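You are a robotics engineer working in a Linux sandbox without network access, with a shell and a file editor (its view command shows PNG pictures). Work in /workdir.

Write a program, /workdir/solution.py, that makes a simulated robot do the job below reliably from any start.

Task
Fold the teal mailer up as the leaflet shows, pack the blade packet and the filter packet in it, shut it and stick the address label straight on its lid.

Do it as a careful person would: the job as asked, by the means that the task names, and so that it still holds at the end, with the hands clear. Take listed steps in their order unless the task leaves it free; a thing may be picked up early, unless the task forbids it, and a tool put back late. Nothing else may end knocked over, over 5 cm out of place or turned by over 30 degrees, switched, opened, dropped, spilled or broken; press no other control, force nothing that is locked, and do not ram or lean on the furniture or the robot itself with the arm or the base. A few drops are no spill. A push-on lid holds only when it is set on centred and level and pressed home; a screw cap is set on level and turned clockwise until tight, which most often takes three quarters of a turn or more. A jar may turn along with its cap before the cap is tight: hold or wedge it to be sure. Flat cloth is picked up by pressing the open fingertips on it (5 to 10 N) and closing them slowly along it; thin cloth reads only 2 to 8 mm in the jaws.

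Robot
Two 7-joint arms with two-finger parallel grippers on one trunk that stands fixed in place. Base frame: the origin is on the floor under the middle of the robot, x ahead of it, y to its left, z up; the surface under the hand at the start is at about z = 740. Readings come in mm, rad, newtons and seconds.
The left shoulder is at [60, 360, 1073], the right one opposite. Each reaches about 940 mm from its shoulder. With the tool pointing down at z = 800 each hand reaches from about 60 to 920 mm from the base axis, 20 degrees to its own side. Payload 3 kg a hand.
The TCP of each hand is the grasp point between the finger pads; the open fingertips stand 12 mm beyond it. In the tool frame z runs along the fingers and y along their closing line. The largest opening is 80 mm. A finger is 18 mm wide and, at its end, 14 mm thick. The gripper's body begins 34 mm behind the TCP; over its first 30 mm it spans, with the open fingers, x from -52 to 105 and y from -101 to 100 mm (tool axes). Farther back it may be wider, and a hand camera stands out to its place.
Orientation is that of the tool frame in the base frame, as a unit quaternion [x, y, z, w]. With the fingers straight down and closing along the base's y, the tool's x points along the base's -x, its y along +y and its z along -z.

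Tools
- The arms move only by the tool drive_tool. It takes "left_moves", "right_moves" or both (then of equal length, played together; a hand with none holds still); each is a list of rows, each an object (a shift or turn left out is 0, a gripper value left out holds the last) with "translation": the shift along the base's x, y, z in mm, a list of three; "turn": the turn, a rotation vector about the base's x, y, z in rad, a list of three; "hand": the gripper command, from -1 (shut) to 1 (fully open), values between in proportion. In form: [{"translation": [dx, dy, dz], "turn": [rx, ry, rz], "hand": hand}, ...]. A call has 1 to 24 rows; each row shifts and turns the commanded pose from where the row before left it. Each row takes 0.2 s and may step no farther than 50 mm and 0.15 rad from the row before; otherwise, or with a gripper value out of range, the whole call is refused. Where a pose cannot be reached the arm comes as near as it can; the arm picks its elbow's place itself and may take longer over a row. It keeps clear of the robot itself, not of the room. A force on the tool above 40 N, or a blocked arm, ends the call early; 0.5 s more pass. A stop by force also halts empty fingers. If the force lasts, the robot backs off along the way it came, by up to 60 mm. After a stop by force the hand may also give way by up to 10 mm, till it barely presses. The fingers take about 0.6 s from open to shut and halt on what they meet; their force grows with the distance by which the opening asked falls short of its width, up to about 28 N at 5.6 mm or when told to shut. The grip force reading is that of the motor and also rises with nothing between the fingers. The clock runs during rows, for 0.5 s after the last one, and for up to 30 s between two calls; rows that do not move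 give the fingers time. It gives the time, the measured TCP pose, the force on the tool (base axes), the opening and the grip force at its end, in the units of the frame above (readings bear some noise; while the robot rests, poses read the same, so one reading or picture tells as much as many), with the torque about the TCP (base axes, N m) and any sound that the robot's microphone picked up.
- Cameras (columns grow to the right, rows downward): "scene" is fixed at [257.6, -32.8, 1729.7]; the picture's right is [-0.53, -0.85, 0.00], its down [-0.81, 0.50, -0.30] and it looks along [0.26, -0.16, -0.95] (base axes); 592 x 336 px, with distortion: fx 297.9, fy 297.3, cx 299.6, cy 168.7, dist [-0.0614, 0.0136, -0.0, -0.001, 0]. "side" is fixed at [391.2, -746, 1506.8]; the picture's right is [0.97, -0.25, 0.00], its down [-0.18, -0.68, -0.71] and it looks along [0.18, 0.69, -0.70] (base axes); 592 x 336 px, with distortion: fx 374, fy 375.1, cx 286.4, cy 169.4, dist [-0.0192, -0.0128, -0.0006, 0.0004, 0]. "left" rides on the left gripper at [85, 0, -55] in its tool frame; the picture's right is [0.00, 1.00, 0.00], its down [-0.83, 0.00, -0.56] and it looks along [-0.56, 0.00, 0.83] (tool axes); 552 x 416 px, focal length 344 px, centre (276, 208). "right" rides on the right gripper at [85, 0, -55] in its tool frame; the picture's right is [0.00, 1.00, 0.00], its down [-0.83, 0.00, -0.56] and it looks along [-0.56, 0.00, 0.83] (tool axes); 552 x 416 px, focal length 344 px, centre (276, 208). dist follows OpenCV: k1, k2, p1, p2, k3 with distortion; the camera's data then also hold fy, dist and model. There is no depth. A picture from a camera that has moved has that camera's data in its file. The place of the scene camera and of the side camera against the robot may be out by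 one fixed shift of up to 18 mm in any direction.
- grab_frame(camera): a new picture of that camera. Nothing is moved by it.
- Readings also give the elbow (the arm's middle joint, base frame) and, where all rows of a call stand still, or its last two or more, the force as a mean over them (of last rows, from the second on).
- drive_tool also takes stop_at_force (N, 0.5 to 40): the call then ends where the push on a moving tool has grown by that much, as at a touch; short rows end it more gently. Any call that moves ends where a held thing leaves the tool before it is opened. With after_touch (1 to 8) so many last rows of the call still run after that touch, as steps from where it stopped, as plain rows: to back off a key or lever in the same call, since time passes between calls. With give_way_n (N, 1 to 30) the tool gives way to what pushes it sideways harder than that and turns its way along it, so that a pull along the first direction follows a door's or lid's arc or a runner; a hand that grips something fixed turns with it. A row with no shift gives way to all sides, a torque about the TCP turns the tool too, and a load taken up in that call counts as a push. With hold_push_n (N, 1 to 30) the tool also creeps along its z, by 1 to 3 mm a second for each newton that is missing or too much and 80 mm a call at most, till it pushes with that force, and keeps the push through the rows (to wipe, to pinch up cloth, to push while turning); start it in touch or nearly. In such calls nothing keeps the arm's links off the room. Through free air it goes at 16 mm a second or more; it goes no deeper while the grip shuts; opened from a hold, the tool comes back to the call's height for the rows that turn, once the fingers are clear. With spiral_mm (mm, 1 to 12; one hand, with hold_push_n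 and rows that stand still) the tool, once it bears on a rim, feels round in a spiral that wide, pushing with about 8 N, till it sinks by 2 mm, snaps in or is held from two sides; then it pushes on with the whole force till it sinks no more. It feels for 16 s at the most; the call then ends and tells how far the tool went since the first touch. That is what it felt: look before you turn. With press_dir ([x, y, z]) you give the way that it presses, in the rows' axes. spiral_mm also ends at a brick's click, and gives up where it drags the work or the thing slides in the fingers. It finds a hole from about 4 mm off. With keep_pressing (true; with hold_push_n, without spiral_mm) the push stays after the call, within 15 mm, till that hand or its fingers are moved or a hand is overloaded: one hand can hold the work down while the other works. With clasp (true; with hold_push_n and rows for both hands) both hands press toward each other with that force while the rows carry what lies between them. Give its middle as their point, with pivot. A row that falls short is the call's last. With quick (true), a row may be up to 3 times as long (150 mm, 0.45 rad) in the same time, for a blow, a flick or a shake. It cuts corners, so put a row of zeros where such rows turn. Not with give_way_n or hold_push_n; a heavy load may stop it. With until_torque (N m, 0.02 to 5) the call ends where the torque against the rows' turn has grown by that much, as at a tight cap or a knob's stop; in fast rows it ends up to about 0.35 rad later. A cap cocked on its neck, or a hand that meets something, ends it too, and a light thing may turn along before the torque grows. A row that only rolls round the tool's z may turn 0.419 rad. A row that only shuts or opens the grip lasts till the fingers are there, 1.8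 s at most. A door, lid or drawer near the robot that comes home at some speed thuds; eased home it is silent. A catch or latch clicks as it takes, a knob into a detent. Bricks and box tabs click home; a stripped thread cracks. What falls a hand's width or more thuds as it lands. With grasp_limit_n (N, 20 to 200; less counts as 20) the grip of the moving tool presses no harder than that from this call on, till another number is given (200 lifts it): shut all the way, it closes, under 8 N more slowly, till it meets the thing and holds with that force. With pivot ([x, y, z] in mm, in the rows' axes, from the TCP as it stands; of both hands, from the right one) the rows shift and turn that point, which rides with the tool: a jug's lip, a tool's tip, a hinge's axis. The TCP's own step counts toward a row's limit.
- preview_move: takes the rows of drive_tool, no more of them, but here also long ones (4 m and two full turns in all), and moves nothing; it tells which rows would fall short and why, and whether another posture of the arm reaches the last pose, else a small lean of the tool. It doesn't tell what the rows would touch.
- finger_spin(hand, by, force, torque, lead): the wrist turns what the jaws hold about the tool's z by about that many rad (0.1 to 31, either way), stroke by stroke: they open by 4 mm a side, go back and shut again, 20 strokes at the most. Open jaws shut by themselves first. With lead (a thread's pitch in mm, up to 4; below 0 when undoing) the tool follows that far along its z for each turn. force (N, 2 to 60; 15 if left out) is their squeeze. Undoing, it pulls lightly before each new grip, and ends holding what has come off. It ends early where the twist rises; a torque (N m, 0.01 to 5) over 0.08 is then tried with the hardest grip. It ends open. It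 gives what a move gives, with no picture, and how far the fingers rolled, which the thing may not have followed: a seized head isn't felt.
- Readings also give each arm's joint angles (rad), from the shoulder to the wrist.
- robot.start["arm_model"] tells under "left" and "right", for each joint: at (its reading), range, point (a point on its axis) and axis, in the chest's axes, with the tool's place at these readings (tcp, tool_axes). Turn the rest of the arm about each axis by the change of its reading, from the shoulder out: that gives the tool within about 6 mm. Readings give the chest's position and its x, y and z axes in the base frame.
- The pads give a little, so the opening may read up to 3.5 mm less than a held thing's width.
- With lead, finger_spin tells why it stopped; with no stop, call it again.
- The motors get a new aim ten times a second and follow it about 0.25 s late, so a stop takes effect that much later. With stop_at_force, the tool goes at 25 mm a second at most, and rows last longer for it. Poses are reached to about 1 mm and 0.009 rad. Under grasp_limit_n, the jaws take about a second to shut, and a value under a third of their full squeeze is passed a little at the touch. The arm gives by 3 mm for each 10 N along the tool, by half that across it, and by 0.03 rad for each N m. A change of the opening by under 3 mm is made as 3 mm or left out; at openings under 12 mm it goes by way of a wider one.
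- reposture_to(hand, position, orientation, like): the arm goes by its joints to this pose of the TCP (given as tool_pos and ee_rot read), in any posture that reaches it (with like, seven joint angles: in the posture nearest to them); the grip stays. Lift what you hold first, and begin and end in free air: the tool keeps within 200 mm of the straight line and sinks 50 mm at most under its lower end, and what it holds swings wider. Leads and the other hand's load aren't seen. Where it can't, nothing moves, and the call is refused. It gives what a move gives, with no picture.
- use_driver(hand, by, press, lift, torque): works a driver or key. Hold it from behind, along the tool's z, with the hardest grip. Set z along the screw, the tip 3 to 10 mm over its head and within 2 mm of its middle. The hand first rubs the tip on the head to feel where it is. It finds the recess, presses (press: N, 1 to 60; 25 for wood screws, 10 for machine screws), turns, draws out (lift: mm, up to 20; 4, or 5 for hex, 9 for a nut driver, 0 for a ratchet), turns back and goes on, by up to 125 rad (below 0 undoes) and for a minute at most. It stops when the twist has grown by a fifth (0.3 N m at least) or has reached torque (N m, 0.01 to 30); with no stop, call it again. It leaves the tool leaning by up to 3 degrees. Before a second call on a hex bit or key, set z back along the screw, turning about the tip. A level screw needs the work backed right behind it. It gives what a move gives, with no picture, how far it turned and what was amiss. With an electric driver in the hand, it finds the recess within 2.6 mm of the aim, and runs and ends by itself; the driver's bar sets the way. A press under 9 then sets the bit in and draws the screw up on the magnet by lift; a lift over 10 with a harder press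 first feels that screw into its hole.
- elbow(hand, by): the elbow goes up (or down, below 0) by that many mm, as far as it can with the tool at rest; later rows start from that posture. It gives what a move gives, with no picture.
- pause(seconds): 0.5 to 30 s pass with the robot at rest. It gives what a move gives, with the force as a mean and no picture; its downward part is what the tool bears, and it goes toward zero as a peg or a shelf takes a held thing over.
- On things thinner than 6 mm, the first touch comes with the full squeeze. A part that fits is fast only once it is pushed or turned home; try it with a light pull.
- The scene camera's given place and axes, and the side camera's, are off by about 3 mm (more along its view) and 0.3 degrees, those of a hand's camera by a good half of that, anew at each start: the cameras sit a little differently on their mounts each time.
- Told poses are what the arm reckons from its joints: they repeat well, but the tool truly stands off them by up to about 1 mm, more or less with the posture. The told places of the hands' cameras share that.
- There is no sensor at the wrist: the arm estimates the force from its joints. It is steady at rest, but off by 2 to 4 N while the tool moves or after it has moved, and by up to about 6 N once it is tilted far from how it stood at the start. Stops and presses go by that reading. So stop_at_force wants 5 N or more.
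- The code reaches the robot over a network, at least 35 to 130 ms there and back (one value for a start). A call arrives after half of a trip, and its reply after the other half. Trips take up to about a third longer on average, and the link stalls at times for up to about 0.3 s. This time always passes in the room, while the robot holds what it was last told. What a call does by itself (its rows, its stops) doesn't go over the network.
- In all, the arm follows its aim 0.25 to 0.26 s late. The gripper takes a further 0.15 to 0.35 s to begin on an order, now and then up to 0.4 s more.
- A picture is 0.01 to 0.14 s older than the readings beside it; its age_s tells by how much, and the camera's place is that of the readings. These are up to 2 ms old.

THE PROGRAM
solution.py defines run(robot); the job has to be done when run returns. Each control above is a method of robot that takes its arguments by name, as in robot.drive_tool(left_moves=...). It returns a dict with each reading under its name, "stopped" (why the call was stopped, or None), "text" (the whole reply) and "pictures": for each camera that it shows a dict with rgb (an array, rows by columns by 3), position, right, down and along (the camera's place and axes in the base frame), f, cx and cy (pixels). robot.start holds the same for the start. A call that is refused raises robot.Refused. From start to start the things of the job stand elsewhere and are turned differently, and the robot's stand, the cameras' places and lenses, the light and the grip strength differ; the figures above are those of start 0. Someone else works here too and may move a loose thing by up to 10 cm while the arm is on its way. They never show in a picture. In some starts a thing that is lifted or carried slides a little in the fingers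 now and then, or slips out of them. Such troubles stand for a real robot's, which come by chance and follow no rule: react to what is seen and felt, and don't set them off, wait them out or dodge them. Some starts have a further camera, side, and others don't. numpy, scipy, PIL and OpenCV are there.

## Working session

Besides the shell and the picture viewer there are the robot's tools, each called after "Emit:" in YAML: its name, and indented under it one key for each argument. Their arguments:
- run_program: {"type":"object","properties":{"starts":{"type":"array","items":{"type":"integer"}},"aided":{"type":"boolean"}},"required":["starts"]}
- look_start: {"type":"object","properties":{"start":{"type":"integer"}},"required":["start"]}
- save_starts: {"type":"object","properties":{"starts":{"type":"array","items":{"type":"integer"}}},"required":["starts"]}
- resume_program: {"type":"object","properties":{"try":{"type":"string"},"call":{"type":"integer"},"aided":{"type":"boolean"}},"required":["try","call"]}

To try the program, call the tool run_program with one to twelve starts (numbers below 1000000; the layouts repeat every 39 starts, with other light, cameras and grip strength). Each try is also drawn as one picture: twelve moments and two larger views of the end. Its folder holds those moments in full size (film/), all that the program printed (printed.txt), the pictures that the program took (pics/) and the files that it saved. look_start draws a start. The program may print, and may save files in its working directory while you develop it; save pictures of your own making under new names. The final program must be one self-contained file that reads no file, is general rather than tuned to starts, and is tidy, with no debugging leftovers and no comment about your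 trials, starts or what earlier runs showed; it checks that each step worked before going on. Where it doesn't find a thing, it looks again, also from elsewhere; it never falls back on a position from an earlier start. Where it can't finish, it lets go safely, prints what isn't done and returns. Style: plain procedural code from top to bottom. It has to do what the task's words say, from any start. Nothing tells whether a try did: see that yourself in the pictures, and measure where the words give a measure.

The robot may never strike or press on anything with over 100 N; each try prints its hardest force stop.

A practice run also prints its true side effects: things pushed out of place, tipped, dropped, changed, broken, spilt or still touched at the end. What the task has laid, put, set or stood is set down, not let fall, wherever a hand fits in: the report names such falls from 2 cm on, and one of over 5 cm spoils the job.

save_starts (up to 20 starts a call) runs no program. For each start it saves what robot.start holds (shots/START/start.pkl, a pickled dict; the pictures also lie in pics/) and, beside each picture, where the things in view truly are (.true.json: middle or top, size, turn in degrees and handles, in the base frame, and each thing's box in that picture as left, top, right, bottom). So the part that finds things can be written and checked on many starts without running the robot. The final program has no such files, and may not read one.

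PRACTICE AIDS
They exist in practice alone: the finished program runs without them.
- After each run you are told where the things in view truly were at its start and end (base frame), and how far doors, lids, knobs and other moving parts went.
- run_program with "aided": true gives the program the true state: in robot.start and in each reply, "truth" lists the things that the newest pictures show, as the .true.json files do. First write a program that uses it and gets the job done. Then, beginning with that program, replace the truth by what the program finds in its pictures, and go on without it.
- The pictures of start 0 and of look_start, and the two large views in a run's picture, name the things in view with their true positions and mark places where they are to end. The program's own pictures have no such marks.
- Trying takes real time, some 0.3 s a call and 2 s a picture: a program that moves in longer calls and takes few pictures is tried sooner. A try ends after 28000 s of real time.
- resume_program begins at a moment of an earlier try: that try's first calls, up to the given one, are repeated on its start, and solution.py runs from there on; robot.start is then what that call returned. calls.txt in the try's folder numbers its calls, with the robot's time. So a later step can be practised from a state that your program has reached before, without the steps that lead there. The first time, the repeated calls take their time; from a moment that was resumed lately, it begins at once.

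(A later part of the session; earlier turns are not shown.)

Emit:
run_program:
  starts: [208,214,215,216,217,218,219,220]
  aided: true

```text
start 208: the program ran to its end; ended at 1008 s after 509 calls; force stops 5, the hardest at 52 N; side effects: none; picture: runs/071_start208/film.png
truly, at the start (base frame, mm): teal mailer middle [591.0, -22.0, 741.0], turned -69.0 degrees; blade packet middle [840.0, 194.0, 748.0], turned 27.0 degrees; teal mailer inside top [595.0, -21.0, 743.0], turned -69.0 degrees; filter packet middle [635.0, 200.0, 748.0], turned -27.0 degrees; address label middle [772.0, -424.0, 815.0], turned -116.0 degrees; red charging lead middle [603.0, 305.0, 743.0]; teal mailer left inner wall middle [526.0, 147.0, 741.0], turned to 0.0 degrees (shut 90.0, open 0.0); teal mailer left wall top middle [537.0, 118.0, 741.0], turned to 0.0 degrees (shut 90.0, open 0.0); teal mailer right front ear middle [553.0, -153.0, 741.0], turned to -0.0 degrees (shut 90.0, open 0.0); red charging lead middle [603.0, 413.0, 743.0]; teal mailer right inner wall middle [656.0, -192.0, 741.0], turned to 0.0 degrees (shut 90.0, open 0.0); teal mailer right wall top middle [644.0, -162.0, 741.0], turned to 0.0 degrees (shut 90.0, open 0.0); yellow charging plug middle [724.0, 281.0, 746.0], turned -90.0 degrees; teal mailer left back ear middle [628.0, 108.0, 741.0], turned to 0.0 degrees (shut 90.0, open 0.0); teal mailer left outer wall middle [549.0, 87.0, 741.0], turned to -0.0 degrees (shut 90.0, open 0.0); teal mailer right outer wall middle [633.0, -132.0, 741.0], turned to -0.0 degrees (shut 90.0, open 0.0)
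truly, at the end (base frame, mm): teal mailer middle [561.0, -38.0, 741.0], turned 90.0 degrees; blade packet middle [744.0, 202.0, 748.0], turned 0.0 degrees; teal mailer inside top [557.0, -38.0, 743.0], turned 90.0 degrees; filter packet middle [614.0, 215.0, 748.0], turned 0.0 degrees; address label middle [772.0, -424.0, 815.0], turned -116.0 degrees; teal mailer right lid wing middle [457.0, 40.0, 829.0], turned to 90.2 degrees (shut 90.0, open 0.0); teal mailer left lid wing middle [456.0, -113.0, 829.0], turned to 92.4 degrees (shut 90.0, open 0.0); teal mailer left inner wall middle [560.0, -144.0, 799.0], turned to 58.4 degrees (shut 90.0, open 0.0); teal mailer left wall top middle [560.0, -170.0, 783.0], turned to 54.7 degrees (shut 90.0, open 0.0); teal mailer right wall top middle [561.0, 47.0, 800.0], turned to 88.9 degrees (shut 90.0, open 0.0); teal mailer left back ear middle [529.0, -125.0, 770.0], turned to 83.4 degrees (shut 90.0, open 0.0); teal mailer right back ear middle [530.0, 47.0, 770.0], turned to 89.4 degrees (shut 90.0, open 0.0); teal mailer left outer wall middle [560.0, -148.0, 761.0], turned to 40.6 degrees (shut 90.0, open 0.0); teal mailer right outer wall middle [562.0, 51.0, 771.0], turned to 89.5 degrees (shut 90.0, open 0.0); teal mailer right inner wall middle [561.0, 44.0, 771.0], turned to 90.4 degrees (shut 90.0, open 0.0); teal mailer left front ear middle [591.0, -125.0, 769.0], turned to 85.7 degrees (shut 90.0, open 0.0)
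truly, parts that move: teal mailer left inner wall turns from 90 (shut) to 0 (open) degrees: 0 at the start, 0 to 105.5 on the way, 58.4 at the end; teal mailer left wall top turns from 90 (shut) to 0 (open) degrees: 0 at the start, 0 to 99.2 on the way, 54.7 at the end; teal mailer right front ear turns from 90 (shut) to 0 (open) degrees: -0 at the start, -50.1 to 149.3 on the way, 89.5 at the end; teal mailer right inner wall turns from 90 (shut) to 0 (open) degrees: 0 at the start, -0.1 to 102.1 on the way, 90.4 at the end; teal mailer right wall top turns from 90 (shut) to 0 (open) degrees: 0 at the start, -0.1 to 98.6 on the way, 88.9 at the end; teal mailer left back ear turns from 90 (shut) to 0 (open) degrees: 0 at the start, -1.9 to 135.7 on the way, 83.4 at the end; teal mailer left outer wall turns from 90 (shut) to 0 (open) degrees: -0 at the start, -0 to 90.4 on the way, 40.6 at the end; teal mailer right outer wall turns from 90 (shut) to 0 (open) degrees: -0 at the start, -0 to 90.4 on the way, 89.5 at the end
11 17s edge 466 [592. -21. -69.] e(1 1 -0) mount [-0.2 -1.9] [ 0.7 -2.1]
   ! 364 fold_side/roll_flap:1357 stopped in row 7 (right hand): the force on the tool passed  
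Trouble with locking the right side wall: stopped in row 7 (right hand): F 52 N
   ! 408 fold_side/roll_flap:1357 stopped in row 8 (right hand): the force on the tool passed  
Trouble with locking the right side wall: stopped in row 8 (right hand): F 46 N
   ! 438 fold_side/roll_flap:1357 stopped in row 8 (right hand): the force on the tool passed  
Trouble with locking the right side wall: stopped in row 8 (right hand): F 48 N
   ! 468 fold_side/roll_flap:1357 stopped in row 7 (right hand): the force on the tool passed  
Trouble with locking the right side wall: stopped in row 7 (right hand): F 45 N
   ! 498 fold_side/roll_flap:1357 stopped in row 8 (right hand): the force on the tool passed  
Trouble with locking the right side wall: stopped in row 8 (right hand): F 48 N
Stopped (gave up on locking the right side wall). Not done: folding the mailer, packing it, shutting it, labelling it.

start 214: the program ran to its end; ended at 1015 s after 488 calls; force stops 1, the hardest at 42 N; side effects: none; picture: runs/071_start214/film.png
truly, at the start (base frame, mm): teal mailer middle [587.0, 1.0, 741.0], turned -52.0 degrees; blade packet middle [676.0, 278.0, 748.0], turned 6.0 degrees; teal mailer inside top [590.0, 4.0, 743.0], turned -52.0 degrees; filter packet middle [555.0, 287.0, 748.0], turned -15.0 degrees; address label middle [700.0, -353.0, 815.0], turned -98.0 degrees; teal mailer right front ear middle [590.0, -135.0, 741.0], turned to -0.0 degrees (shut 90.0, open 0.0); teal mailer right inner wall middle [699.0, -141.0, 741.0], turned to 0.0 degrees (shut 90.0, open 0.0); teal mailer right wall top middle [679.0, -116.0, 741.0], turned to 0.0 degrees (shut 90.0, open 0.0); label feeder middle [745.0, -359.0, 777.0], turned -98.0 degrees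; teal mailer right outer wall middle [659.0, -91.0, 741.0], turned to -0.0 degrees (shut 90.0, open 0.0); teal mailer left inner wall middle [474.0, 144.0, 741.0], turned to 0.0 degrees (shut 90.0, open 0.0); teal mailer left wall top middle [494.0, 119.0, 741.0], turned to 0.0 degrees (shut 90.0, open 0.0); teal mailer left back ear middle [584.0, 137.0, 741.0], turned to 0.0 degrees (shut 90.0, open 0.0); teal mailer left outer wall middle [514.0, 94.0, 741.0], turned to -0.0 degrees (shut 90.0, open 0.0); teal mailer front wall middle [522.0, -50.0, 741.0], turned to 0.0 degrees (shut 90.0, open 0.0); teal mailer left lid wing middle [656.0, 181.0, 741.0], turned to 0.0 degrees (shut 90.0, open 0.0)
truly, at the end (base frame, mm): teal mailer middle [530.0, -54.0, 741.0], turned 90.0 degrees; blade packet middle [497.0, -51.0, 751.0], turned -90.0 degrees; teal mailer inside top [526.0, -54.0, 743.0], turned 90.0 degrees; filter packet middle [536.0, -52.0, 751.0], turned 90.0 degrees; address label middle [527.0, -35.0, 799.0], turned -89.0 degrees; teal mailer right wall top middle [530.0, 31.0, 799.0], turned to 94.0 degrees (shut 90.0, open 0.0); teal mailer left wall top middle [530.0, -139.0, 800.0], turned to 88.2 degrees (shut 90.0, open 0.0); teal mailer right outer wall middle [530.0, 35.0, 771.0], turned to 89.5 degrees (shut 90.0, open 0.0); teal mailer left outer wall middle [530.0, -143.0, 771.0], turned to 89.5 degrees (shut 90.0, open 0.0); teal mailer right lid wing middle [530.0, 22.0, 776.0], turned to 93.4 degrees (shut 90.0, open 0.0); teal mailer left lid wing middle [530.0, -131.0, 776.0], turned to 90.7 degrees (shut 90.0, open 0.0); teal mailer right inner wall middle [530.0, 27.0, 771.0], turned to 85.3 degrees (shut 90.0, open 0.0); teal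 mailer left inner wall middle [530.0, -135.0, 771.0], turned to 91.1 degrees (shut 90.0, open 0.0); teal mailer right back ear middle [501.0, 31.0, 769.0], turned to 89.5 degrees (shut 90.0, open 0.0); teal mailer left front ear middle [561.0, -139.0, 769.0], turned to 89.5 degrees (shut 90.0, open 0.0); teal mailer left back ear middle [501.0, -139.0, 769.0], turned to 89.5 degrees (shut 90.0, open 0.0)
truly, parts that move: teal mailer right front ear turns from 90 (shut) to 0 (open) degrees: -0 at the start, -48.9 to 151.9 on the way, 89.5 at the end; teal mailer right inner wall turns from 90 (shut) to 0 (open) degrees: 0 at the start, 0 to 105.8 on the way, 85.3 at the end; teal mailer right wall top turns from 90 (shut) to 0 (open) degrees: 0 at the start, -0.1 to 98.8 on the way, 94 at the end; teal mailer right outer wall turns from 90 (shut) to 0 (open) degrees: -0 at the start, -0 to 90.5 on the way, 89.5 at the end; teal mailer left inner wall turns from 90 (shut) to 0 (open) degrees: 0 at the start, 0 to 108.9 on the way, 91.1 at the end; teal mailer left wall top turns from 90 (shut) to 0 (open) degrees: 0 at the start, 0 to 98.9 on the way, 88.2 at the end; teal mailer left back ear turns from 90 (shut) to 0 (open) degrees: 0 at the start, -1.7 to 135 on the way, 89.5 at the end; teal mailer left outer wall turns from 90 (shut) to 0 (open) degrees: -0 at the start, -0 to 90.4 on the way, 89.5 at the end
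11 18s edge 463 [586.   0. -52.] e(-1 -1 0) mount [-1.6 -1.4] [-1.1  1.5]
203 482s fold_ears (549 -40 90)   fe+=85 be+=78 w+:95/78
237 546s fold_side (550 -41 90)  m0.70 ba=91 o+=87 t+=90 i+=90 be+:78/90 w+:95/78
265 609s fold_ears (550 -41 91)  m0.69 be+=90 fe-=85 be-=78 w+:95/78
298 669s fold_side (550 -42 91)  m0.68 o-=87 t-=90 i-=90 w+:95/78 be-:78/90
323 715s pack (549 -43 91)  m0.68 be-=90 w+:95/78
328 723s filter unseen m0.44
343 749s pack (549 -42 91)  m0.70  w+:95/78
   ! 355 shut_lid/raise_lid:1582 stopped in row 4 (right hand): the force on the tool passed  
Trouble with shutting the lid: stopped in row 4 (right hand): F 42 N
364 789s ensure (573 -40 93)   li=9 tu=54 w+:95/76
429 925s held [-1. -2.  0.] m0.77
443 956s on lid e(-3 -2 3) m1.00
The mailer is folded, packed, shut and labelled.

start 215: the program ran to its end; ended at 1032 s after 487 calls; force stops 0; side effects: none; picture: runs/071_start215/film.png
truly, at the start (base frame, mm): teal mailer middle [539.0, 8.0, 741.0], turned -118.0 degrees; blade packet middle [593.0, 264.0, 748.0], turned -23.0 degrees; teal mailer inside top [542.0, 6.0, 743.0], turned -118.0 degrees; filter packet middle [730.0, 193.0, 748.0], turned -96.0 degrees; address label middle [685.0, -400.0, 815.0], turned -108.0 degrees; teal mailer left inner wall middle [623.0, 169.0, 741.0], turned to 0.0 degrees (shut 90.0, open 0.0); teal mailer left wall top middle [608.0, 141.0, 741.0], turned to 0.0 degrees (shut 90.0, open 0.0); yellow charging plug middle [624.0, 331.0, 746.0], turned -90.0 degrees; teal mailer left front ear middle [517.0, 142.0, 741.0], turned to -0.0 degrees (shut 90.0, open 0.0); teal mailer left outer wall middle [593.0, 112.0, 741.0], turned to -0.0 degrees (shut 90.0, open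 0.0); red charging lead middle [503.0, 355.0, 743.0]; yellow charging plug middle [624.0, 379.0, 746.0], turned -90.0 degrees; teal mailer right back ear middle [561.0, -126.0, 741.0], turned to 0.0 degrees (shut 90.0, open 0.0); teal mailer right inner wall middle [454.0, -153.0, 741.0], turned to 0.0 degrees (shut 90.0, open 0.0); teal mailer right wall top middle [469.0, -125.0, 741.0], turned to 0.0 degrees (shut 90.0, open 0.0); teal mailer right outer wall middle [484.0, -96.0, 741.0], turned to -0.0 degrees (shut 90.0, open 0.0)
truly, at the end (base frame, mm): teal mailer middle [538.0, -45.0, 741.0], turned 86.0 degrees; blade packet middle [509.0, -40.0, 751.0], turned -92.0 degrees; teal mailer inside top [534.0, -45.0, 743.0], turned 86.0 degrees; filter packet middle [555.0, -41.0, 751.0], turned 88.0 degrees; address label middle [537.0, -24.0, 799.0], turned -92.0 degrees; teal mailer left wall top middle [532.0, -130.0, 800.0], turned to 88.6 degrees (shut 90.0, open 0.0); teal mailer right wall top middle [543.0, 40.0, 800.0], turned to 89.8 degrees (shut 90.0, open 0.0); teal mailer left outer wall middle [532.0, -133.0, 771.0], turned to 89.5 degrees (shut 90.0, open 0.0); teal mailer left lid wing middle [532.0, -121.0, 776.0], turned to 92.9 degrees (shut 90.0, open 0.0); teal mailer left inner wall middle [533.0, -126.0, 771.0], turned to 90.7 degrees (shut 90.0, open 0.0); teal mailer left front ear middle [563.0, -132.0, 769.0], turned to 89.5 degrees (shut 90.0, open 0.0); teal mailer left back ear middle [503.0, -128.0, 769.0], turned to 89.5 degrees (shut 90.0, open 0.0); teal mailer right outer wall middle [544.0, 44.0, 771.0], turned to 89.5 degrees (shut 90.0, open 0.0); teal mailer right lid wing middle [542.0, 32.0, 776.0], turned to 91.4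 degrees (shut 90.0, open 0.0); teal mailer right back ear middle [514.0, 42.0, 769.0], turned to 89.5 degrees (shut 90.0, open 0.0); teal mailer right inner wall middle [543.0, 36.0, 771.0], turned to 89.5 degrees (shut 90.0, open 0.0)
truly, parts that move: teal mailer left inner wall turns from 90 (shut) to 0 (open) degrees: 0 at the start, 0 to 101.5 on the way, 90.7 at the end; teal mailer left wall top turns from 90 (shut) to 0 (open) degrees: 0 at the start, 0 to 99.1 on the way, 88.6 at the end; teal mailer left front ear turns from 90 (shut) to 0 (open) degrees: -0 at the start, -55.9 to 150.3 on the way, 89.5 at the end; teal mailer left outer wall turns from 90 (shut) to 0 (open) degrees: -0 at the start, -0 to 90.4 on the way, 89.5 at the end; teal mailer right back ear turns from 90 (shut) to 0 (open) degrees: 0 at the start, -1.3 to 134.5 on the way, 89.5 at the end; teal mailer right inner wall turns from 90 (shut) to 0 (open) degrees: 0 at the start, 0 to 101.7 on the way, 89.5 at the end; teal mailer right wall top turns from 90 (shut) to 0 (open) degrees: 0 at the start, 0 to 99 on the way, 89.8 at the end; teal mailer right outer wall turns from 90 (shut) to 0 (open) degrees: -0 at the start, -0.8 to 90.5 on the way, 89.5 at the end
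11 18s edge 363 [ 539.   10. -118.] e(0 2 0) mount [ 0.3 -2.7] [1.1 2.4]
37 62s bring_over_e (539 10 -118)  m0.55  
357 787s blade [507. -33. -88.] e(1 9 1) m0.93
428 938s held [0. 3. 1.] m0.79
442 970s on lid e(-1 -0 4) m1.00
The mailer is folded, packed, shut and labelled.

start 216: the program ran to its end; ended at 1195 s after 585 calls; force stops 1, the hardest at 40 N; side effects: none; picture: runs/071_start216/film.png
truly, at the start (base frame, mm): teal mailer middle [502.0, -49.0, 741.0], turned -92.0 degrees; blade packet middle [590.0, 250.0, 748.0], turned -26.0 degrees; teal mailer inside top [506.0, -49.0, 743.0], turned -92.0 degrees; filter packet middle [743.0, 135.0, 748.0], turned -97.0 degrees; address label middle [601.0, -378.0, 815.0], turned -93.0 degrees; teal mailer right inner wall middle [495.0, -230.0, 741.0], turned to 0.0 degrees (shut 90.0, open 0.0); teal mailer right wall top middle [496.0, -198.0, 741.0], turned to 0.0 degrees (shut 90.0, open 0.0); teal mailer right outer wall middle [497.0, -166.0, 741.0], turned to -0.0 degrees (shut 90.0, open 0.0); teal mailer right front ear middle [416.0, -154.0, 741.0], turned to -0.0 degrees (shut 90.0, open 0.0); teal mailer right back ear middle [579.0, -160.0, 741.0], turned to 0.0 degrees (shut 90.0, open 0.0); label feeder middle [646.0, -380.0, 777.0], turned -93.0 degrees; teal mailer left inner wall middle [509.0, 133.0, 741.0], turned to 0.0 degrees (shut 90.0, open 0.0); teal mailer left wall top middle [508.0, 101.0, 741.0], turned to 0.0 degrees (shut 90.0, open 0.0); yellow charging plug middle [674.0, 331.0, 746.0], turned -90.0 degrees; red charging lead middle [553.0, 355.0, 743.0]; teal mailer left back ear middle [588.0, 57.0, 741.0], turned to 0.0 degrees (shut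 90.0, open 0.0)
truly, at the end (base frame, mm): teal mailer middle [538.0, -38.0, 741.0], turned 87.0 degrees; blade packet middle [509.0, -37.0, 751.0], turned -93.0 degrees; teal mailer inside top [534.0, -38.0, 743.0], turned 87.0 degrees; filter packet middle [550.0, -39.0, 751.0], turned -94.0 degrees; address label middle [536.0, -22.0, 799.0], turned -93.0 degrees; teal mailer left wall top middle [533.0, -123.0, 800.0], turned to 88.9 degrees (shut 90.0, open 0.0); teal mailer right wall top middle [543.0, 47.0, 799.0], turned to 93.7 degrees (shut 90.0, open 0.0); label feeder middle [646.0, -380.0, 777.0], turned -93.0 degrees; teal mailer left outer wall middle [533.0, -126.0, 771.0], turned to 89.5 degrees (shut 90.0, open 0.0); teal mailer right outer wall middle [543.0, 50.0, 771.0], turned to 89.5 degrees (shut 90.0, open 0.0); teal mailer left lid wing middle [533.0, -115.0, 776.0], turned to 90.4 degrees (shut 90.0, open 0.0); teal mailer right lid wing middle [542.0, 39.0, 776.0], turned to 88.9 degrees (shut 90.0, open 0.0); teal mailer left inner wall middle [533.0, -119.0, 771.0], turned to 90.4 degrees (shut 90.0, open 0.0); teal mailer left front ear middle [564.0, -125.0, 769.0], turned to 89.5 degrees (shut 90.0, open 0.0); teal mailer right back ear middle [514.0, 49.0, 769.0], turned to 89.5 degrees (shut 90.0, open 0.0); teal mailer right inner wall middle [543.0, 43.0, 771.0], turned to 85.6 degrees (shut 90.0, open 0.0)
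truly, parts that move: teal mailer right inner wall turns from 90 (shut) to 0 (open) degrees: 0 at the start, -0.4 to 107.6 on the way, 85.6 at the end; teal mailer right wall top turns from 90 (shut) to 0 (open) degrees: 0 at the start, -0.5 to 99 on the way, 93.7 at the end; teal mailer right outer wall turns from 90 (shut) to 0 (open) degrees: -0 at the start, -2 to 90.4 on the way, 89.5 at the end; teal mailer right front ear turns from 90 (shut) to 0 (open) degrees: -0 at the start, -56.5 to 149.6 on the way, 89.5 at the end; teal mailer right back ear turns from 90 (shut) to 0 (open) degrees: 0 at the start, -1 to 134.8 on the way, 89.5 at the end; teal mailer left inner wall turns from 90 (shut) to 0 (open) degrees: 0 at the start, 0 to 103.1 on the way, 90.4 at the end; teal mailer left wall top turns from 90 (shut) to 0 (open) degrees: 0 at the start, 0 to 99.1 on the way, 88.9 at the end; teal mailer left back ear turns from 90 (shut) to 0 (open) degrees: 0 at the start, -1 to 135.3 on the way, 89.5 at the end
11 18s edge 414 [501. -50. -92.] e(-1 -2 -0) mount [ 1.8 -1.5] [1.3 1.6]
   ! 291 tolerating/grip:313 stopped in row 1 (left hand): the force on the tool passed i 
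Trouble with locking the left side wall: stopped in row 1 (left hand): F 40 N
526 1100s held [-2. -0. -0.] m0.71
540 1131s on lid e(-2 -3 2) m1.00
The mailer is folded, packed, shut and labelled.

start 217: the program ran to its end; ended at 1034 s after 503 calls; force stops 0; side effects: none; picture: runs/071_start217/film.png
truly, at the start (base frame, mm): teal mailer middle [595.0, -57.0, 741.0], turned -65.0 degrees; blade packet middle [566.0, 318.0, 748.0], turned 147.0 degrees; teal mailer inside top [598.0, -55.0, 743.0], turned -65.0 degrees; filter packet middle [781.0, 197.0, 748.0], turned -73.0 degrees; address label middle [725.0, -316.0, 815.0], turned -62.0 degrees; teal mailer left inner wall middle [518.0, 108.0, 741.0], turned to 0.0 degrees (shut 90.0, open 0.0); teal mailer right front ear middle [567.0, -190.0, 741.0], turned to -0.0 degrees (shut 90.0, open 0.0); red charging lead middle [553.0, 405.0, 743.0]; teal mailer left wall top middle [532.0, 79.0, 741.0], turned to 0.0 degrees (shut 90.0, open 0.0); teal mailer front wall middle [520.0, -92.0, 741.0], turned to 0.0 degrees (shut 90.0, open 0.0); teal mailer left outer wall middle [545.0, 49.0, 741.0], turned to -0.0 degrees (shut 90.0, open 0.0); yellow charging plug middle [674.0, 381.0, 746.0], turned -90.0 degrees; teal mailer right outer wall middle [644.0, -164.0, 741.0], turned to -0.0 degrees (shut 90.0, open 0.0); teal mailer left back ear middle [623.0, 76.0, 741.0], turned to 0.0 degrees (shut 90.0, open 0.0); teal mailer right wall top middle [658.0, -193.0, 741.0], turned to 0.0 degrees (shut 90.0, open 0.0); teal mailer right inner wall middle [672.0, -222.0, 741.0], turned to 0.0 degrees (shut 90.0, open 0.0)
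truly, at the end (base frame, mm): teal mailer middle [537.0, -43.0, 741.0], turned 87.0 degrees; blade packet middle [509.0, -41.0, 751.0], turned 87.0 degrees; teal mailer inside top [533.0, -43.0, 743.0], turned 87.0 degrees; filter packet middle [553.0, -42.0, 751.0], turned 87.0 degrees; address label middle [535.0, -25.0, 799.0], turned -92.0 degrees; teal mailer left wall top middle [533.0, -128.0, 800.0], turned to 88.5 degrees (shut 90.0, open 0.0); teal mailer right wall top middle [542.0, 42.0, 800.0], turned to 89.8 degrees (shut 90.0, open 0.0); teal mailer left outer wall middle [532.0, -131.0, 771.0], turned to 89.5 degrees (shut 90.0, open 0.0); teal mailer left lid wing middle [532.0, -118.0, 776.0], turned to 93.3 degrees (shut 90.0, open 0.0); teal mailer right outer wall middle [543.0, 46.0, 771.0], turned to 89.5 degrees (shut 90.0, open 0.0); teal mailer left inner wall middle [533.0, -124.0, 771.0], turned to 90.8 degrees (shut 90.0, open 0.0); teal mailer left front ear middle [563.0, -130.0, 769.0], turned to 89.5 degrees (shut 90.0, open 0.0); teal mailer right lid wing middle [541.0, 34.0, 776.0], turned to 91.2 degrees (shut 90.0, open 0.0); teal mailer right inner wall middle [542.0, 38.0, 771.0], turned to 89.5 degrees (shut 90.0, open 0.0); teal mailer right back ear middle [513.0, 44.0, 769.0], turned to 89.5 degrees (shut 90.0, open 0.0); teal mailer left back ear middle [503.0, -126.0, 769.0], turned to 89.5 degrees (shut 90.0, open 0.0)
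truly, parts that move: teal mailer left inner wall turns from 90 (shut) to 0 (open) degrees: 0 at the start, 0 to 108.8 on the way, 90.8 at the end; teal mailer right front ear turns from 90 (shut) to 0 (open) degrees: -0 at the start, -57.9 to 150.3 on the way, 89.5 at the end; teal mailer left wall top turns from 90 (shut) to 0 (open) degrees: 0 at the start, 0 to 99.1 on the way, 88.5 at the end; teal mailer front wall turns from 90 (shut) to 0 (open) degrees: 0 at the start, 0 to 154.6 on the way, 89.1 at the end; teal mailer left outer wall turns from 90 (shut) to 0 (open) degrees: -0 at the start, -0 to 90.5 on the way, 89.5 at the end; teal mailer right outer wall turns from 90 (shut) to 0 (open) degrees: -0 at the start, -0.5 to 90.5 on the way, 89.5 at the end; teal mailer left back ear turns from 90 (shut) to 0 (open) degrees: 0 at the start, -3.7 to 136.2 on the way, 89.5 at the end; teal mailer right wall top turns from 90 (shut) to 0 (open) degrees: 0 at the start, -0.3 to 99.1 on the way, 89.8 at the end
11 18s edge 416 [595. -56. -65.] e(1 1 -0) mount [0.5 1.9] [0.7 3.5]
444 940s held [-2.  1.  0.] m0.75
458 971s on lid e(-3 -2 3) m1.00
The mailer is folded, packed, shut and labelled.

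start 218: the program ran to its end; ended at 1067 s after 528 calls; force stops 0; side effects: none; picture: runs/071_start218/film.png
truly, at the start (base frame, mm): teal mailer middle [630.0, -21.0, 741.0], turned 52.0 degrees; blade packet middle [664.0, 245.0, 748.0], turned -87.0 degrees; teal mailer inside top [626.0, -19.0, 743.0], turned 52.0 degrees; filter packet middle [853.0, 243.0, 748.0], turned 180.0 degrees; address label middle [696.0, -330.0, 815.0], turned -90.0 degrees; teal mailer left inner wall middle [519.0, -165.0, 741.0], turned to 0.0 degrees (shut 90.0, open 0.0); teal mailer left wall top middle [538.0, -140.0, 741.0], turned to 0.0 degrees (shut 90.0, open 0.0); teal mailer left outer wall middle [558.0, -115.0, 741.0], turned to -0.0 degrees (shut 90.0, open 0.0); teal mailer left front ear middle [628.0, -157.0, 741.0], turned to -0.0 degrees (shut 90.0, open 0.0); teal mailer left back ear middle [499.0, -58.0, 741.0], turned to 0.0 degrees (shut 90.0, open 0.0); teal mailer right lid wing middle [559.0, 157.0, 741.0], turned to 0.0 degrees (shut 90.0, open 0.0); teal mailer tuck flap middle [438.0, 126.0, 741.0], turned to -0.0 degrees (shut 90.0, open 0.0); teal mailer lid middle [499.0, 79.0, 741.0], turned to -0.0 degrees (shut 90.0, open 0.0); teal mailer right back ear middle [631.0, 114.0, 741.0], turned to 0.0 degrees (shut 90.0, open 0.0); red charging lead middle [603.0, 405.0, 743.0]; teal mailer left lid wing middle [439.0, 1.0, 741.0], turned to 0.0 degrees (shut 90.0, open 0.0)
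truly, at the end (base frame, mm): teal mailer middle [537.0, -42.0, 741.0], turned 86.0 degrees; blade packet middle [509.0, -36.0, 751.0], turned -93.0 degrees; teal mailer inside top [533.0, -42.0, 743.0], turned 86.0 degrees; filter packet middle [552.0, -39.0, 751.0], turned -93.0 degrees; address label middle [537.0, -22.0, 799.0], turned -94.0 degrees; teal mailer left wall top middle [531.0, -128.0, 800.0], turned to 89.0 degrees (shut 90.0, open 0.0); teal mailer right wall top middle [542.0, 43.0, 800.0], turned to 89.3 degrees (shut 90.0, open 0.0); teal mailer left outer wall middle [531.0, -131.0, 771.0], turned to 89.5 degrees (shut 90.0, open 0.0); teal mailer left lid wing middle [531.0, -119.0, 776.0], turned to 92.0 degrees (shut 90.0, open 0.0); teal mailer left front ear middle [562.0, -129.0, 769.0], turned to 89.5 degrees (shut 90.0, open 0.0); teal mailer left inner wall middle [532.0, -124.0, 771.0], turned to 90.3 degrees (shut 90.0, open 0.0); teal mailer right outer wall middle [542.0, 46.0, 771.0], turned to 89.5 degrees (shut 90.0, open 0.0); teal mailer right lid wing middle [541.0, 34.0, 776.0], turned to 90.7 degrees (shut 90.0, open 0.0); teal mailer left back ear middle [502.0, -126.0, 769.0], turned to 89.5 degrees (shut 90.0, open 0.0); teal mailer right inner wall middle [542.0, 39.0, 771.0], turned to 90.0 degrees (shut 90.0, open 0.0); teal mailer right back ear middle [513.0, 44.0, 769.0], turned to 89.5 degrees (shut 90.0, open 0.0)
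truly, parts that move: teal mailer left inner wall turns from 90 (shut) to 0 (open) degrees: 0 at the start, 0 to 107.8 on the way, 90.3 at the end; teal mailer left wall top turns from 90 (shut) to 0 (open) degrees: 0 at the start, 0 to 99 on the way, 89 at the end; teal mailer left outer wall turns from 90 (shut) to 0 (open) degrees: -0 at the start, -0 to 90.5 on the way, 89.5 at the end; teal mailer left front ear turns from 90 (shut) to 0 (open) degrees: -0 at the start, -57.7 to 150.7 on the way, 89.5 at the end; teal mailer left back ear turns from 90 (shut) to 0 (open) degrees: 0 at the start, -0.9 to 135.6 on the way, 89.5 at the end; teal mailer right lid wing turns from 90 (shut) to 0 (open) degrees: 0 at the start, 0 to 152.5 on the way, 90.7 at the end; teal mailer tuck flap turns from 90 (shut) to 0 (open) degrees: -0 at the start, -18.3 to 172 on the way, 88.3 at the end; teal mailer lid turns from 90 (shut) to 0 (open) degrees: -0 at the start, -130.5 to 91.5 on the way, 91.2 at the end
11 17s edge 465 [630. -18.  53.] e(0 3 0) mount [-2.1  1.1] [ 1.8 -4.4]
469 978s held [-3.  0.  0.] m0.77
483 1009s on lid e(-0 1 2) m1.00
The mailer is folded, packed, shut and labelled.

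start 219: the program ran to its end; ended at 1116 s after 542 calls; force stops 1, the hardest at 40 N; side effects: none; picture: runs/071_start219/film.png
truly, at the start (base frame, mm): teal mailer middle [512.0, -50.0, 741.0], turned -80.0 degrees; blade packet middle [577.0, 313.0, 748.0], turned -33.0 degrees; teal mailer inside top [516.0, -49.0, 743.0], turned -80.0 degrees; filter packet middle [793.0, 122.0, 748.0], turned -174.0 degrees; address label middle [644.0, -334.0, 815.0], turned -117.0 degrees; teal mailer left lid wing middle [657.0, 76.0, 741.0], turned to 0.0 degrees (shut 90.0, open 0.0); teal mailer left back ear middle [573.0, 71.0, 741.0], turned to 0.0 degrees (shut 90.0, open 0.0); yellow charging plug middle [674.0, 381.0, 746.0], turned -90.0 degrees; teal mailer left inner wall middle [479.0, 129.0, 741.0], turned to 0.0 degrees (shut 90.0, open 0.0); teal mailer right inner wall middle [544.0, -229.0, 741.0], turned to 0.0 degrees (shut 90.0, open 0.0); teal mailer left wall top middle [485.0, 97.0, 741.0], turned to 0.0 degrees (shut 90.0, open 0.0); teal mailer right wall top middle [539.0, -198.0, 741.0], turned to 0.0 degrees (shut 90.0, open 0.0); teal mailer left outer wall middle [491.0, 66.0, 741.0], turned to -0.0 degrees (shut 90.0, open 0.0); teal mailer right outer wall middle [533.0, -166.0, 741.0], turned to -0.0 degrees (shut 90.0, open 0.0); teal mailer right front ear middle [451.0, -172.0, 741.0], turned to -0.0 degrees (shut 90.0, open 0.0); yellow charging plug middle [674.0, 429.0, 746.0], turned -90.0 degrees
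truly, at the end (base frame, mm): teal mailer middle [538.0, -43.0, 741.0], turned 87.0 degrees; blade packet middle [507.0, -43.0, 751.0], turned -90.0 degrees; teal mailer inside top [534.0, -43.0, 743.0], turned 87.0 degrees; filter packet middle [551.0, -45.0, 751.0], turned -92.0 degrees; address label middle [534.0, -24.0, 799.0], turned -93.0 degrees; teal mailer left wall top middle [534.0, -128.0, 800.0], turned to 89.7 degrees (shut 90.0, open 0.0); teal mailer right wall top middle [542.0, 42.0, 800.0], turned to 90.2 degrees (shut 90.0, open 0.0); teal mailer left outer wall middle [534.0, -132.0, 771.0], turned to 89.5 degrees (shut 90.0, open 0.0); teal mailer left lid wing middle [534.0, -119.0, 776.0], turned to 93.3 degrees (shut 90.0, open 0.0); teal mailer right outer wall middle [542.0, 45.0, 771.0], turned to 89.5 degrees (shut 90.0, open 0.0); teal mailer left inner wall middle [534.0, -125.0, 771.0], turned to 89.6 degrees (shut 90.0, open 0.0); teal mailer left front ear middle [564.0, -130.0, 769.0], turned to 89.5 degrees (shut 90.0, open 0.0); teal mailer right lid wing middle [541.0, 33.0, 776.0], turned to 92.3 degrees (shut 90.0, open 0.0); label feeder middle [685.0, -354.0, 777.0], turned -117.0 degrees; teal mailer left back ear middle [504.0, -127.0, 769.0], turned to 89.5 degrees (shut 90.0, open 0.0); teal mailer right inner wall middle [542.0, 38.0, 771.0], turned to 89.1 degrees (shut 90.0, open 0.0)
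truly, parts that move: teal mailer left lid wing turns from 90 (shut) to 0 (open) degrees: 0 at the start, 0 to 156.6 on the way, 93.3 at the end; teal mailer left back ear turns from 90 (shut) to 0 (open) degrees: 0 at the start, -1.8 to 135.1 on the way, 89.5 at the end; teal mailer left inner wall turns from 90 (shut) to 0 (open) degrees: 0 at the start, 0 to 100.1 on the way, 89.6 at the end; teal mailer right inner wall turns from 90 (shut) to 0 (open) degrees: 0 at the start, -0.1 to 100.2 on the way, 89.1 at the end; teal mailer left wall top turns from 90 (shut) to 0 (open) degrees: 0 at the start, 0 to 98.9 on the way, 89.7 at the end; teal mailer right wall top turns from 90 (shut) to 0 (open) degrees: 0 at the start, -0.1 to 99.1 on the way, 90.2 at the end; teal mailer left outer wall turns from 90 (shut) to 0 (open) degrees: -0 at the start, -0 to 90.4 on the way, 89.5 at the end; teal mailer right outer wall turns from 90 (shut) to 0 (open) degrees: -0 at the start, -0 to 90.5 on the way, 89.5 at the end
11 18s edge 413 [510. -49. -80.] e(-2 1 -0) mount [ 1.7 -2.8] [0.1 0.5]
   ! 77 fold_at_edge/sweep:1185 stopped in row 9 (right hand): the force on the tool passed  
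Trouble with folding the front: stopped in row 9 (right hand): F 40 N
483 1022s held [-0.  4. -1.] m0.77
497 1054s on lid e(-5 -0 2) m1.00
The mailer is folded, packed, shut and labelled.

start 220: the program ran to its end; ended at 1095 s after 545 calls; force stops 0; side effects: none; picture: runs/071_start220/film.png
truly, at the start (base frame, mm): teal mailer middle [552.0, -113.0, 741.0], turned -86.0 degrees; blade packet middle [730.0, 208.0, 748.0], turned -145.0 degrees; teal mailer inside top [556.0, -112.0, 743.0], turned -86.0 degrees; filter packet middle [662.0, 96.0, 748.0], turned -153.0 degrees; address label middle [758.0, -437.0, 815.0], turned -58.0 degrees; yellow charging plug middle [724.0, 281.0, 746.0], turned -90.0 degrees; red charging lead middle [603.0, 305.0, 743.0]; yellow charging plug middle [724.0, 329.0, 746.0], turned -90.0 degrees; yellow charging plug middle [724.0, 389.0, 746.0], turned -90.0 degrees; red charging lead middle [603.0, 413.0, 743.0]; teal mailer left inner wall middle [538.0, 69.0, 741.0], turned to 0.0 degrees (shut 90.0, open 0.0); yellow charging plug middle [724.0, 437.0, 746.0], turned -90.0 degrees; teal mailer left wall top middle [540.0, 37.0, 741.0], turned to 0.0 degrees (shut 90.0, open 0.0); teal mailer right wall top middle [563.0, -262.0, 741.0], turned to 0.0 degrees (shut 90.0, open 0.0); teal mailer right inner wall middle [566.0, -294.0, 741.0], turned to 0.0 degrees (shut 90.0, open 0.0); teal mailer right outer wall middle [561.0, -230.0, 741.0], turned to -0.0 degrees (shut 90.0, open 0.0)
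truly, at the end (base frame, mm): teal mailer middle [536.0, -39.0, 741.0], turned 86.0 degrees; blade packet middle [507.0, -39.0, 751.0], turned 87.0 degrees; teal mailer inside top [532.0, -39.0, 743.0], turned 86.0 degrees; filter packet middle [547.0, -41.0, 751.0], turned -94.0 degrees; address label middle [536.0, -20.0, 799.0], turned -94.0 degrees; teal mailer right wall top middle [542.0, 46.0, 800.0], turned to 89.9 degrees (shut 90.0, open 0.0); teal mailer left wall top middle [530.0, -124.0, 800.0], turned to 88.5 degrees (shut 90.0, open 0.0); teal mailer right outer wall middle [542.0, 49.0, 771.0], turned to 89.5 degrees (shut 90.0, open 0.0); teal mailer left outer wall middle [529.0, -127.0, 771.0], turned to 89.5 degrees (shut 90.0, open 0.0); teal mailer right lid wing middle [540.0, 37.0, 776.0], turned to 93.4 degrees (shut 90.0, open 0.0); teal mailer left lid wing middle [529.0, -116.0, 776.0], turned to 89.6 degrees (shut 90.0, open 0.0); teal mailer right inner wall middle [542.0, 42.0, 771.0], turned to 89.4 degrees (shut 90.0, open 0.0); teal mailer right back ear middle [512.0, 48.0, 769.0], turned to 89.5 degrees (shut 90.0, open 0.0); teal mailer left front ear middle [560.0, -126.0, 769.0], turned to 89.5 degrees (shut 90.0, open 0.0); teal mailer left inner wall middle [530.0, -120.0, 771.0], turned to 90.8 degrees (shut 90.0, open 0.0); teal mailer right front ear middle [572.0, 44.0, 769.0], turned to 89.5 degrees (shut 90.0, open 0.0)
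truly, parts that move: teal mailer left inner wall turns from 90 (shut) to 0 (open) degrees: 0 at the start, 0 to 105.9 on the way, 90.8 at the end; teal mailer left wall top turns from 90 (shut) to 0 (open) degrees: 0 at the start, 0 to 98.9 on the way, 88.5 at the end; teal mailer right wall top turns from 90 (shut) to 0 (open) degrees: 0 at the start, -0.7 to 99.2 on the way, 89.9 at the end; teal mailer right inner wall turns from 90 (shut) to 0 (open) degrees: 0 at the start, -0.5 to 101.4 on the way, 89.4 at the end; teal mailer right outer wall turns from 90 (shut) to 0 (open) degrees: -0 at the start, -1.4 to 90.5 on the way, 89.5 at the end; teal mailer right front ear turns from 90 (shut) to 0 (open) degrees: -0 at the start, -50.2 to 150.9 on the way, 89.5 at the end; teal mailer right back ear turns from 90 (shut) to 0 (open) degrees: 0 at the start, -1.3 to 135 on the way, 89.5 at the end; teal mailer front wall turns from 90 (shut) to 0 (open) degrees: -0 at the start, -0 to 152.4 on the way, 89.3 at the end
11 17s edge 464 [ 552. -114.  -85.] e(-0 -2 0) mount [ 0.2 -3.7] [ 3.1 -1.6]
364 766s blade [589. 118.  -0.] e(0 0 1) m0.82
Trouble with packing the blade packet: there is no room for the hand at the blade packet
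486 1005s held [-1. -1.  1.] m0.82
500 1036s on lid e(-1 -2 1) m1.00
The mailer is folded, packed, shut and labelled.
```

```bash
cd /workdir; f() { tools/L $1 $2 $3 400 | sed 's/ stopped in row.*/ STOP/; s/fr=/f/; s/ba=/b/; s/li=[-0-9]* //; s/tu=[0-9]* //; s/[a-z_]*\///' | cut -c1-${4:-200}; }; f 071_start208 352 366 | sed 's/[a-z]*+=[0-9]* //g'; grep "^#" runs/071_start208/log.txt | sed -n '/fold_ears/,$p' | head -9 | cut -c1-120; echo; grep -v "^#" runs/071_start214/log.txt | awk '$1>=120 && $1<=204' | awk '{w="";for(i=1;i<=NF;i++) if($i ~ /^w\+=/) w=$i; if (w!="" && w!=p) {printf "%s %s %s; ", $1,$3,w; p=w}}'
```

```text
352 742s arrive:342 | l(89 -55 112) F(-0 -0 0) g44.0 | box(-2 1) y90 z1 t0 | f90 b88 fe-=86 i-=60 
353 743s pinch:353 | l(51 -55 36) F(-1 -0 -0) g44.0 | box(-2 1) y90 z1 t0 | f90 b88 fe-=86 be-=85 i-=60 
354 745s grip:313 | l(51 -55 36) F(-2 0 -0) g2.8 | box(-2 -1) y90 z2 t0 | f90 b88 fe-=86 be-=85 i-=60 
355 747s press:300 | l(51 -55 36) F(-1 2 10) g2.8 | box(-2 -2) y91 z2 t0 | f90 b88 fe-=86 be-=85 i-=60 
356 750s attempt:329 | l(51 -55 36) F(-2 1 10) g2.8 | r(-251 -9 201) F(1 2 -1) g80.0 | box(-2 -2) y91 z2 t0 | f90 b88 fe-=86 be-=85 i-=60 
357 751s raise_flap:1338 | l(51 -55 36) F(-1 1 11) g2.8 | r(-235 -8 116) F(0 1 0) g0.0 | box(-2 -2) y91 z2 t0 | f90 b88 fe-=86 t-=55 i-=60 
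358 753s raise_flap:1341 | l(65 -55 46) F(-2 1 11) g2.8 | r(-233 -8 56) F(-1 2 -0) g0.0 | box(16 -1) y90 z31 t19 | f90 b88 fe-=86 o-=51 t-=55 i-=60 
359 755s raise_flap:1342 | l(65 -55 46) F(-2 1 11) g2.8 | r(-183 -8 57) F(0 1 -1) g0.0 | box(16 -1) y90 z31 t19 | f90 b88 fe-=86 be-=85 o-=51 t-=55 
360 756s raise_flap:1343 | l(51 -56 36) F(2 0 9) g2.8 | box(-2 -2) y90 z2 t0 | f90 fe-=86 be-=85 o-=51 t-=55 i-=60 
361 758s press:300 | l(51 -56 36) F(2 -1 8) g2.8 | box(-2 -2) y90 z1 t0 | f90 fe-=86 be-=85 o-=51 t-=55 i-=60 
362 761s raise_flap:1345 | l(51 -56 36) F(2 -1 8) g2.8 | r(-102 -8 104) F(1 0 2) g0.0 | box(-2 -2) y90 z1 t0 | f90 fe-=86 be-=85 o-=51 t-=55 i-=60 
363 763s roll_flap:1356 | l(51 -56 36) F(1 -1 7) g2.8 | r(-77 -8 68) F(0 1 2) g42.0 | box(-2 -2) y90 z2 t0 | f90 fe-=86 be-=85 o-=51 t-=55 i-=60 
364 765s roll_flap:1357 | l(51 -56 36) F(1 -1 3) g2.8 | r(-79 -9 58) F(-0 1 7) g34.4 | box(-2 -3) y90 z1 t0 | f90 fe-=86 be-=84 o-=49 t-=66 i-=53 STOP
365 768s grip:313 | l(51 -56 36) F(0 -0 3) g2.8 | r(-79 -8 58) F(1 1 2) g42.4 | box(-2 -3) y90 z1 t0 | f90 fe-=86 be-=84 o-=47 t-=63 i-=57 
366 769s grip:313 | l(51 -56 35) F(-0 -1 -0) g30.0 | box(-2 -3) y90 z1 t0 | f90 fe-=86 be-=84 o-=47 t-=62 i-=57 
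# fold_ears (554 -40 90)   fe+=85 be+=78 
# fold_side (557 -41 90)   ba=88 o+=88 t+=90 i+=90 be+:78/90
# fold_ears (559 -40 89)  m0.70 be+=90 fe-=85 be-=78 
# fold_side (561 -41 90)  m0.74 o-=52 t-=52 i-=52 i-:52/60
# blade [745. 202.  -0.] e(1 0 -0) 0.94
# filter [614. 216.   0.] e(0 1 0) 1.00
# make_room (561 -40 90)  m0.69  i-:52/60
# ensure (565 -41 90)  m0.73  t-:47/55 i-:48/57
# blade [744. 202.  -0.] e(0 0 -0) 0.99

120 fold_mailer/fold_wing:1217 w+=94; 181 from_any/attempt:329 w+=93; 185 fold_ears/fold_back_ear:1281 w+=84; 186 fold_ears/fold_back_ear:1281 w+=77; 188 fold_ears/fold_back_ear:1283 w+=78; 
```

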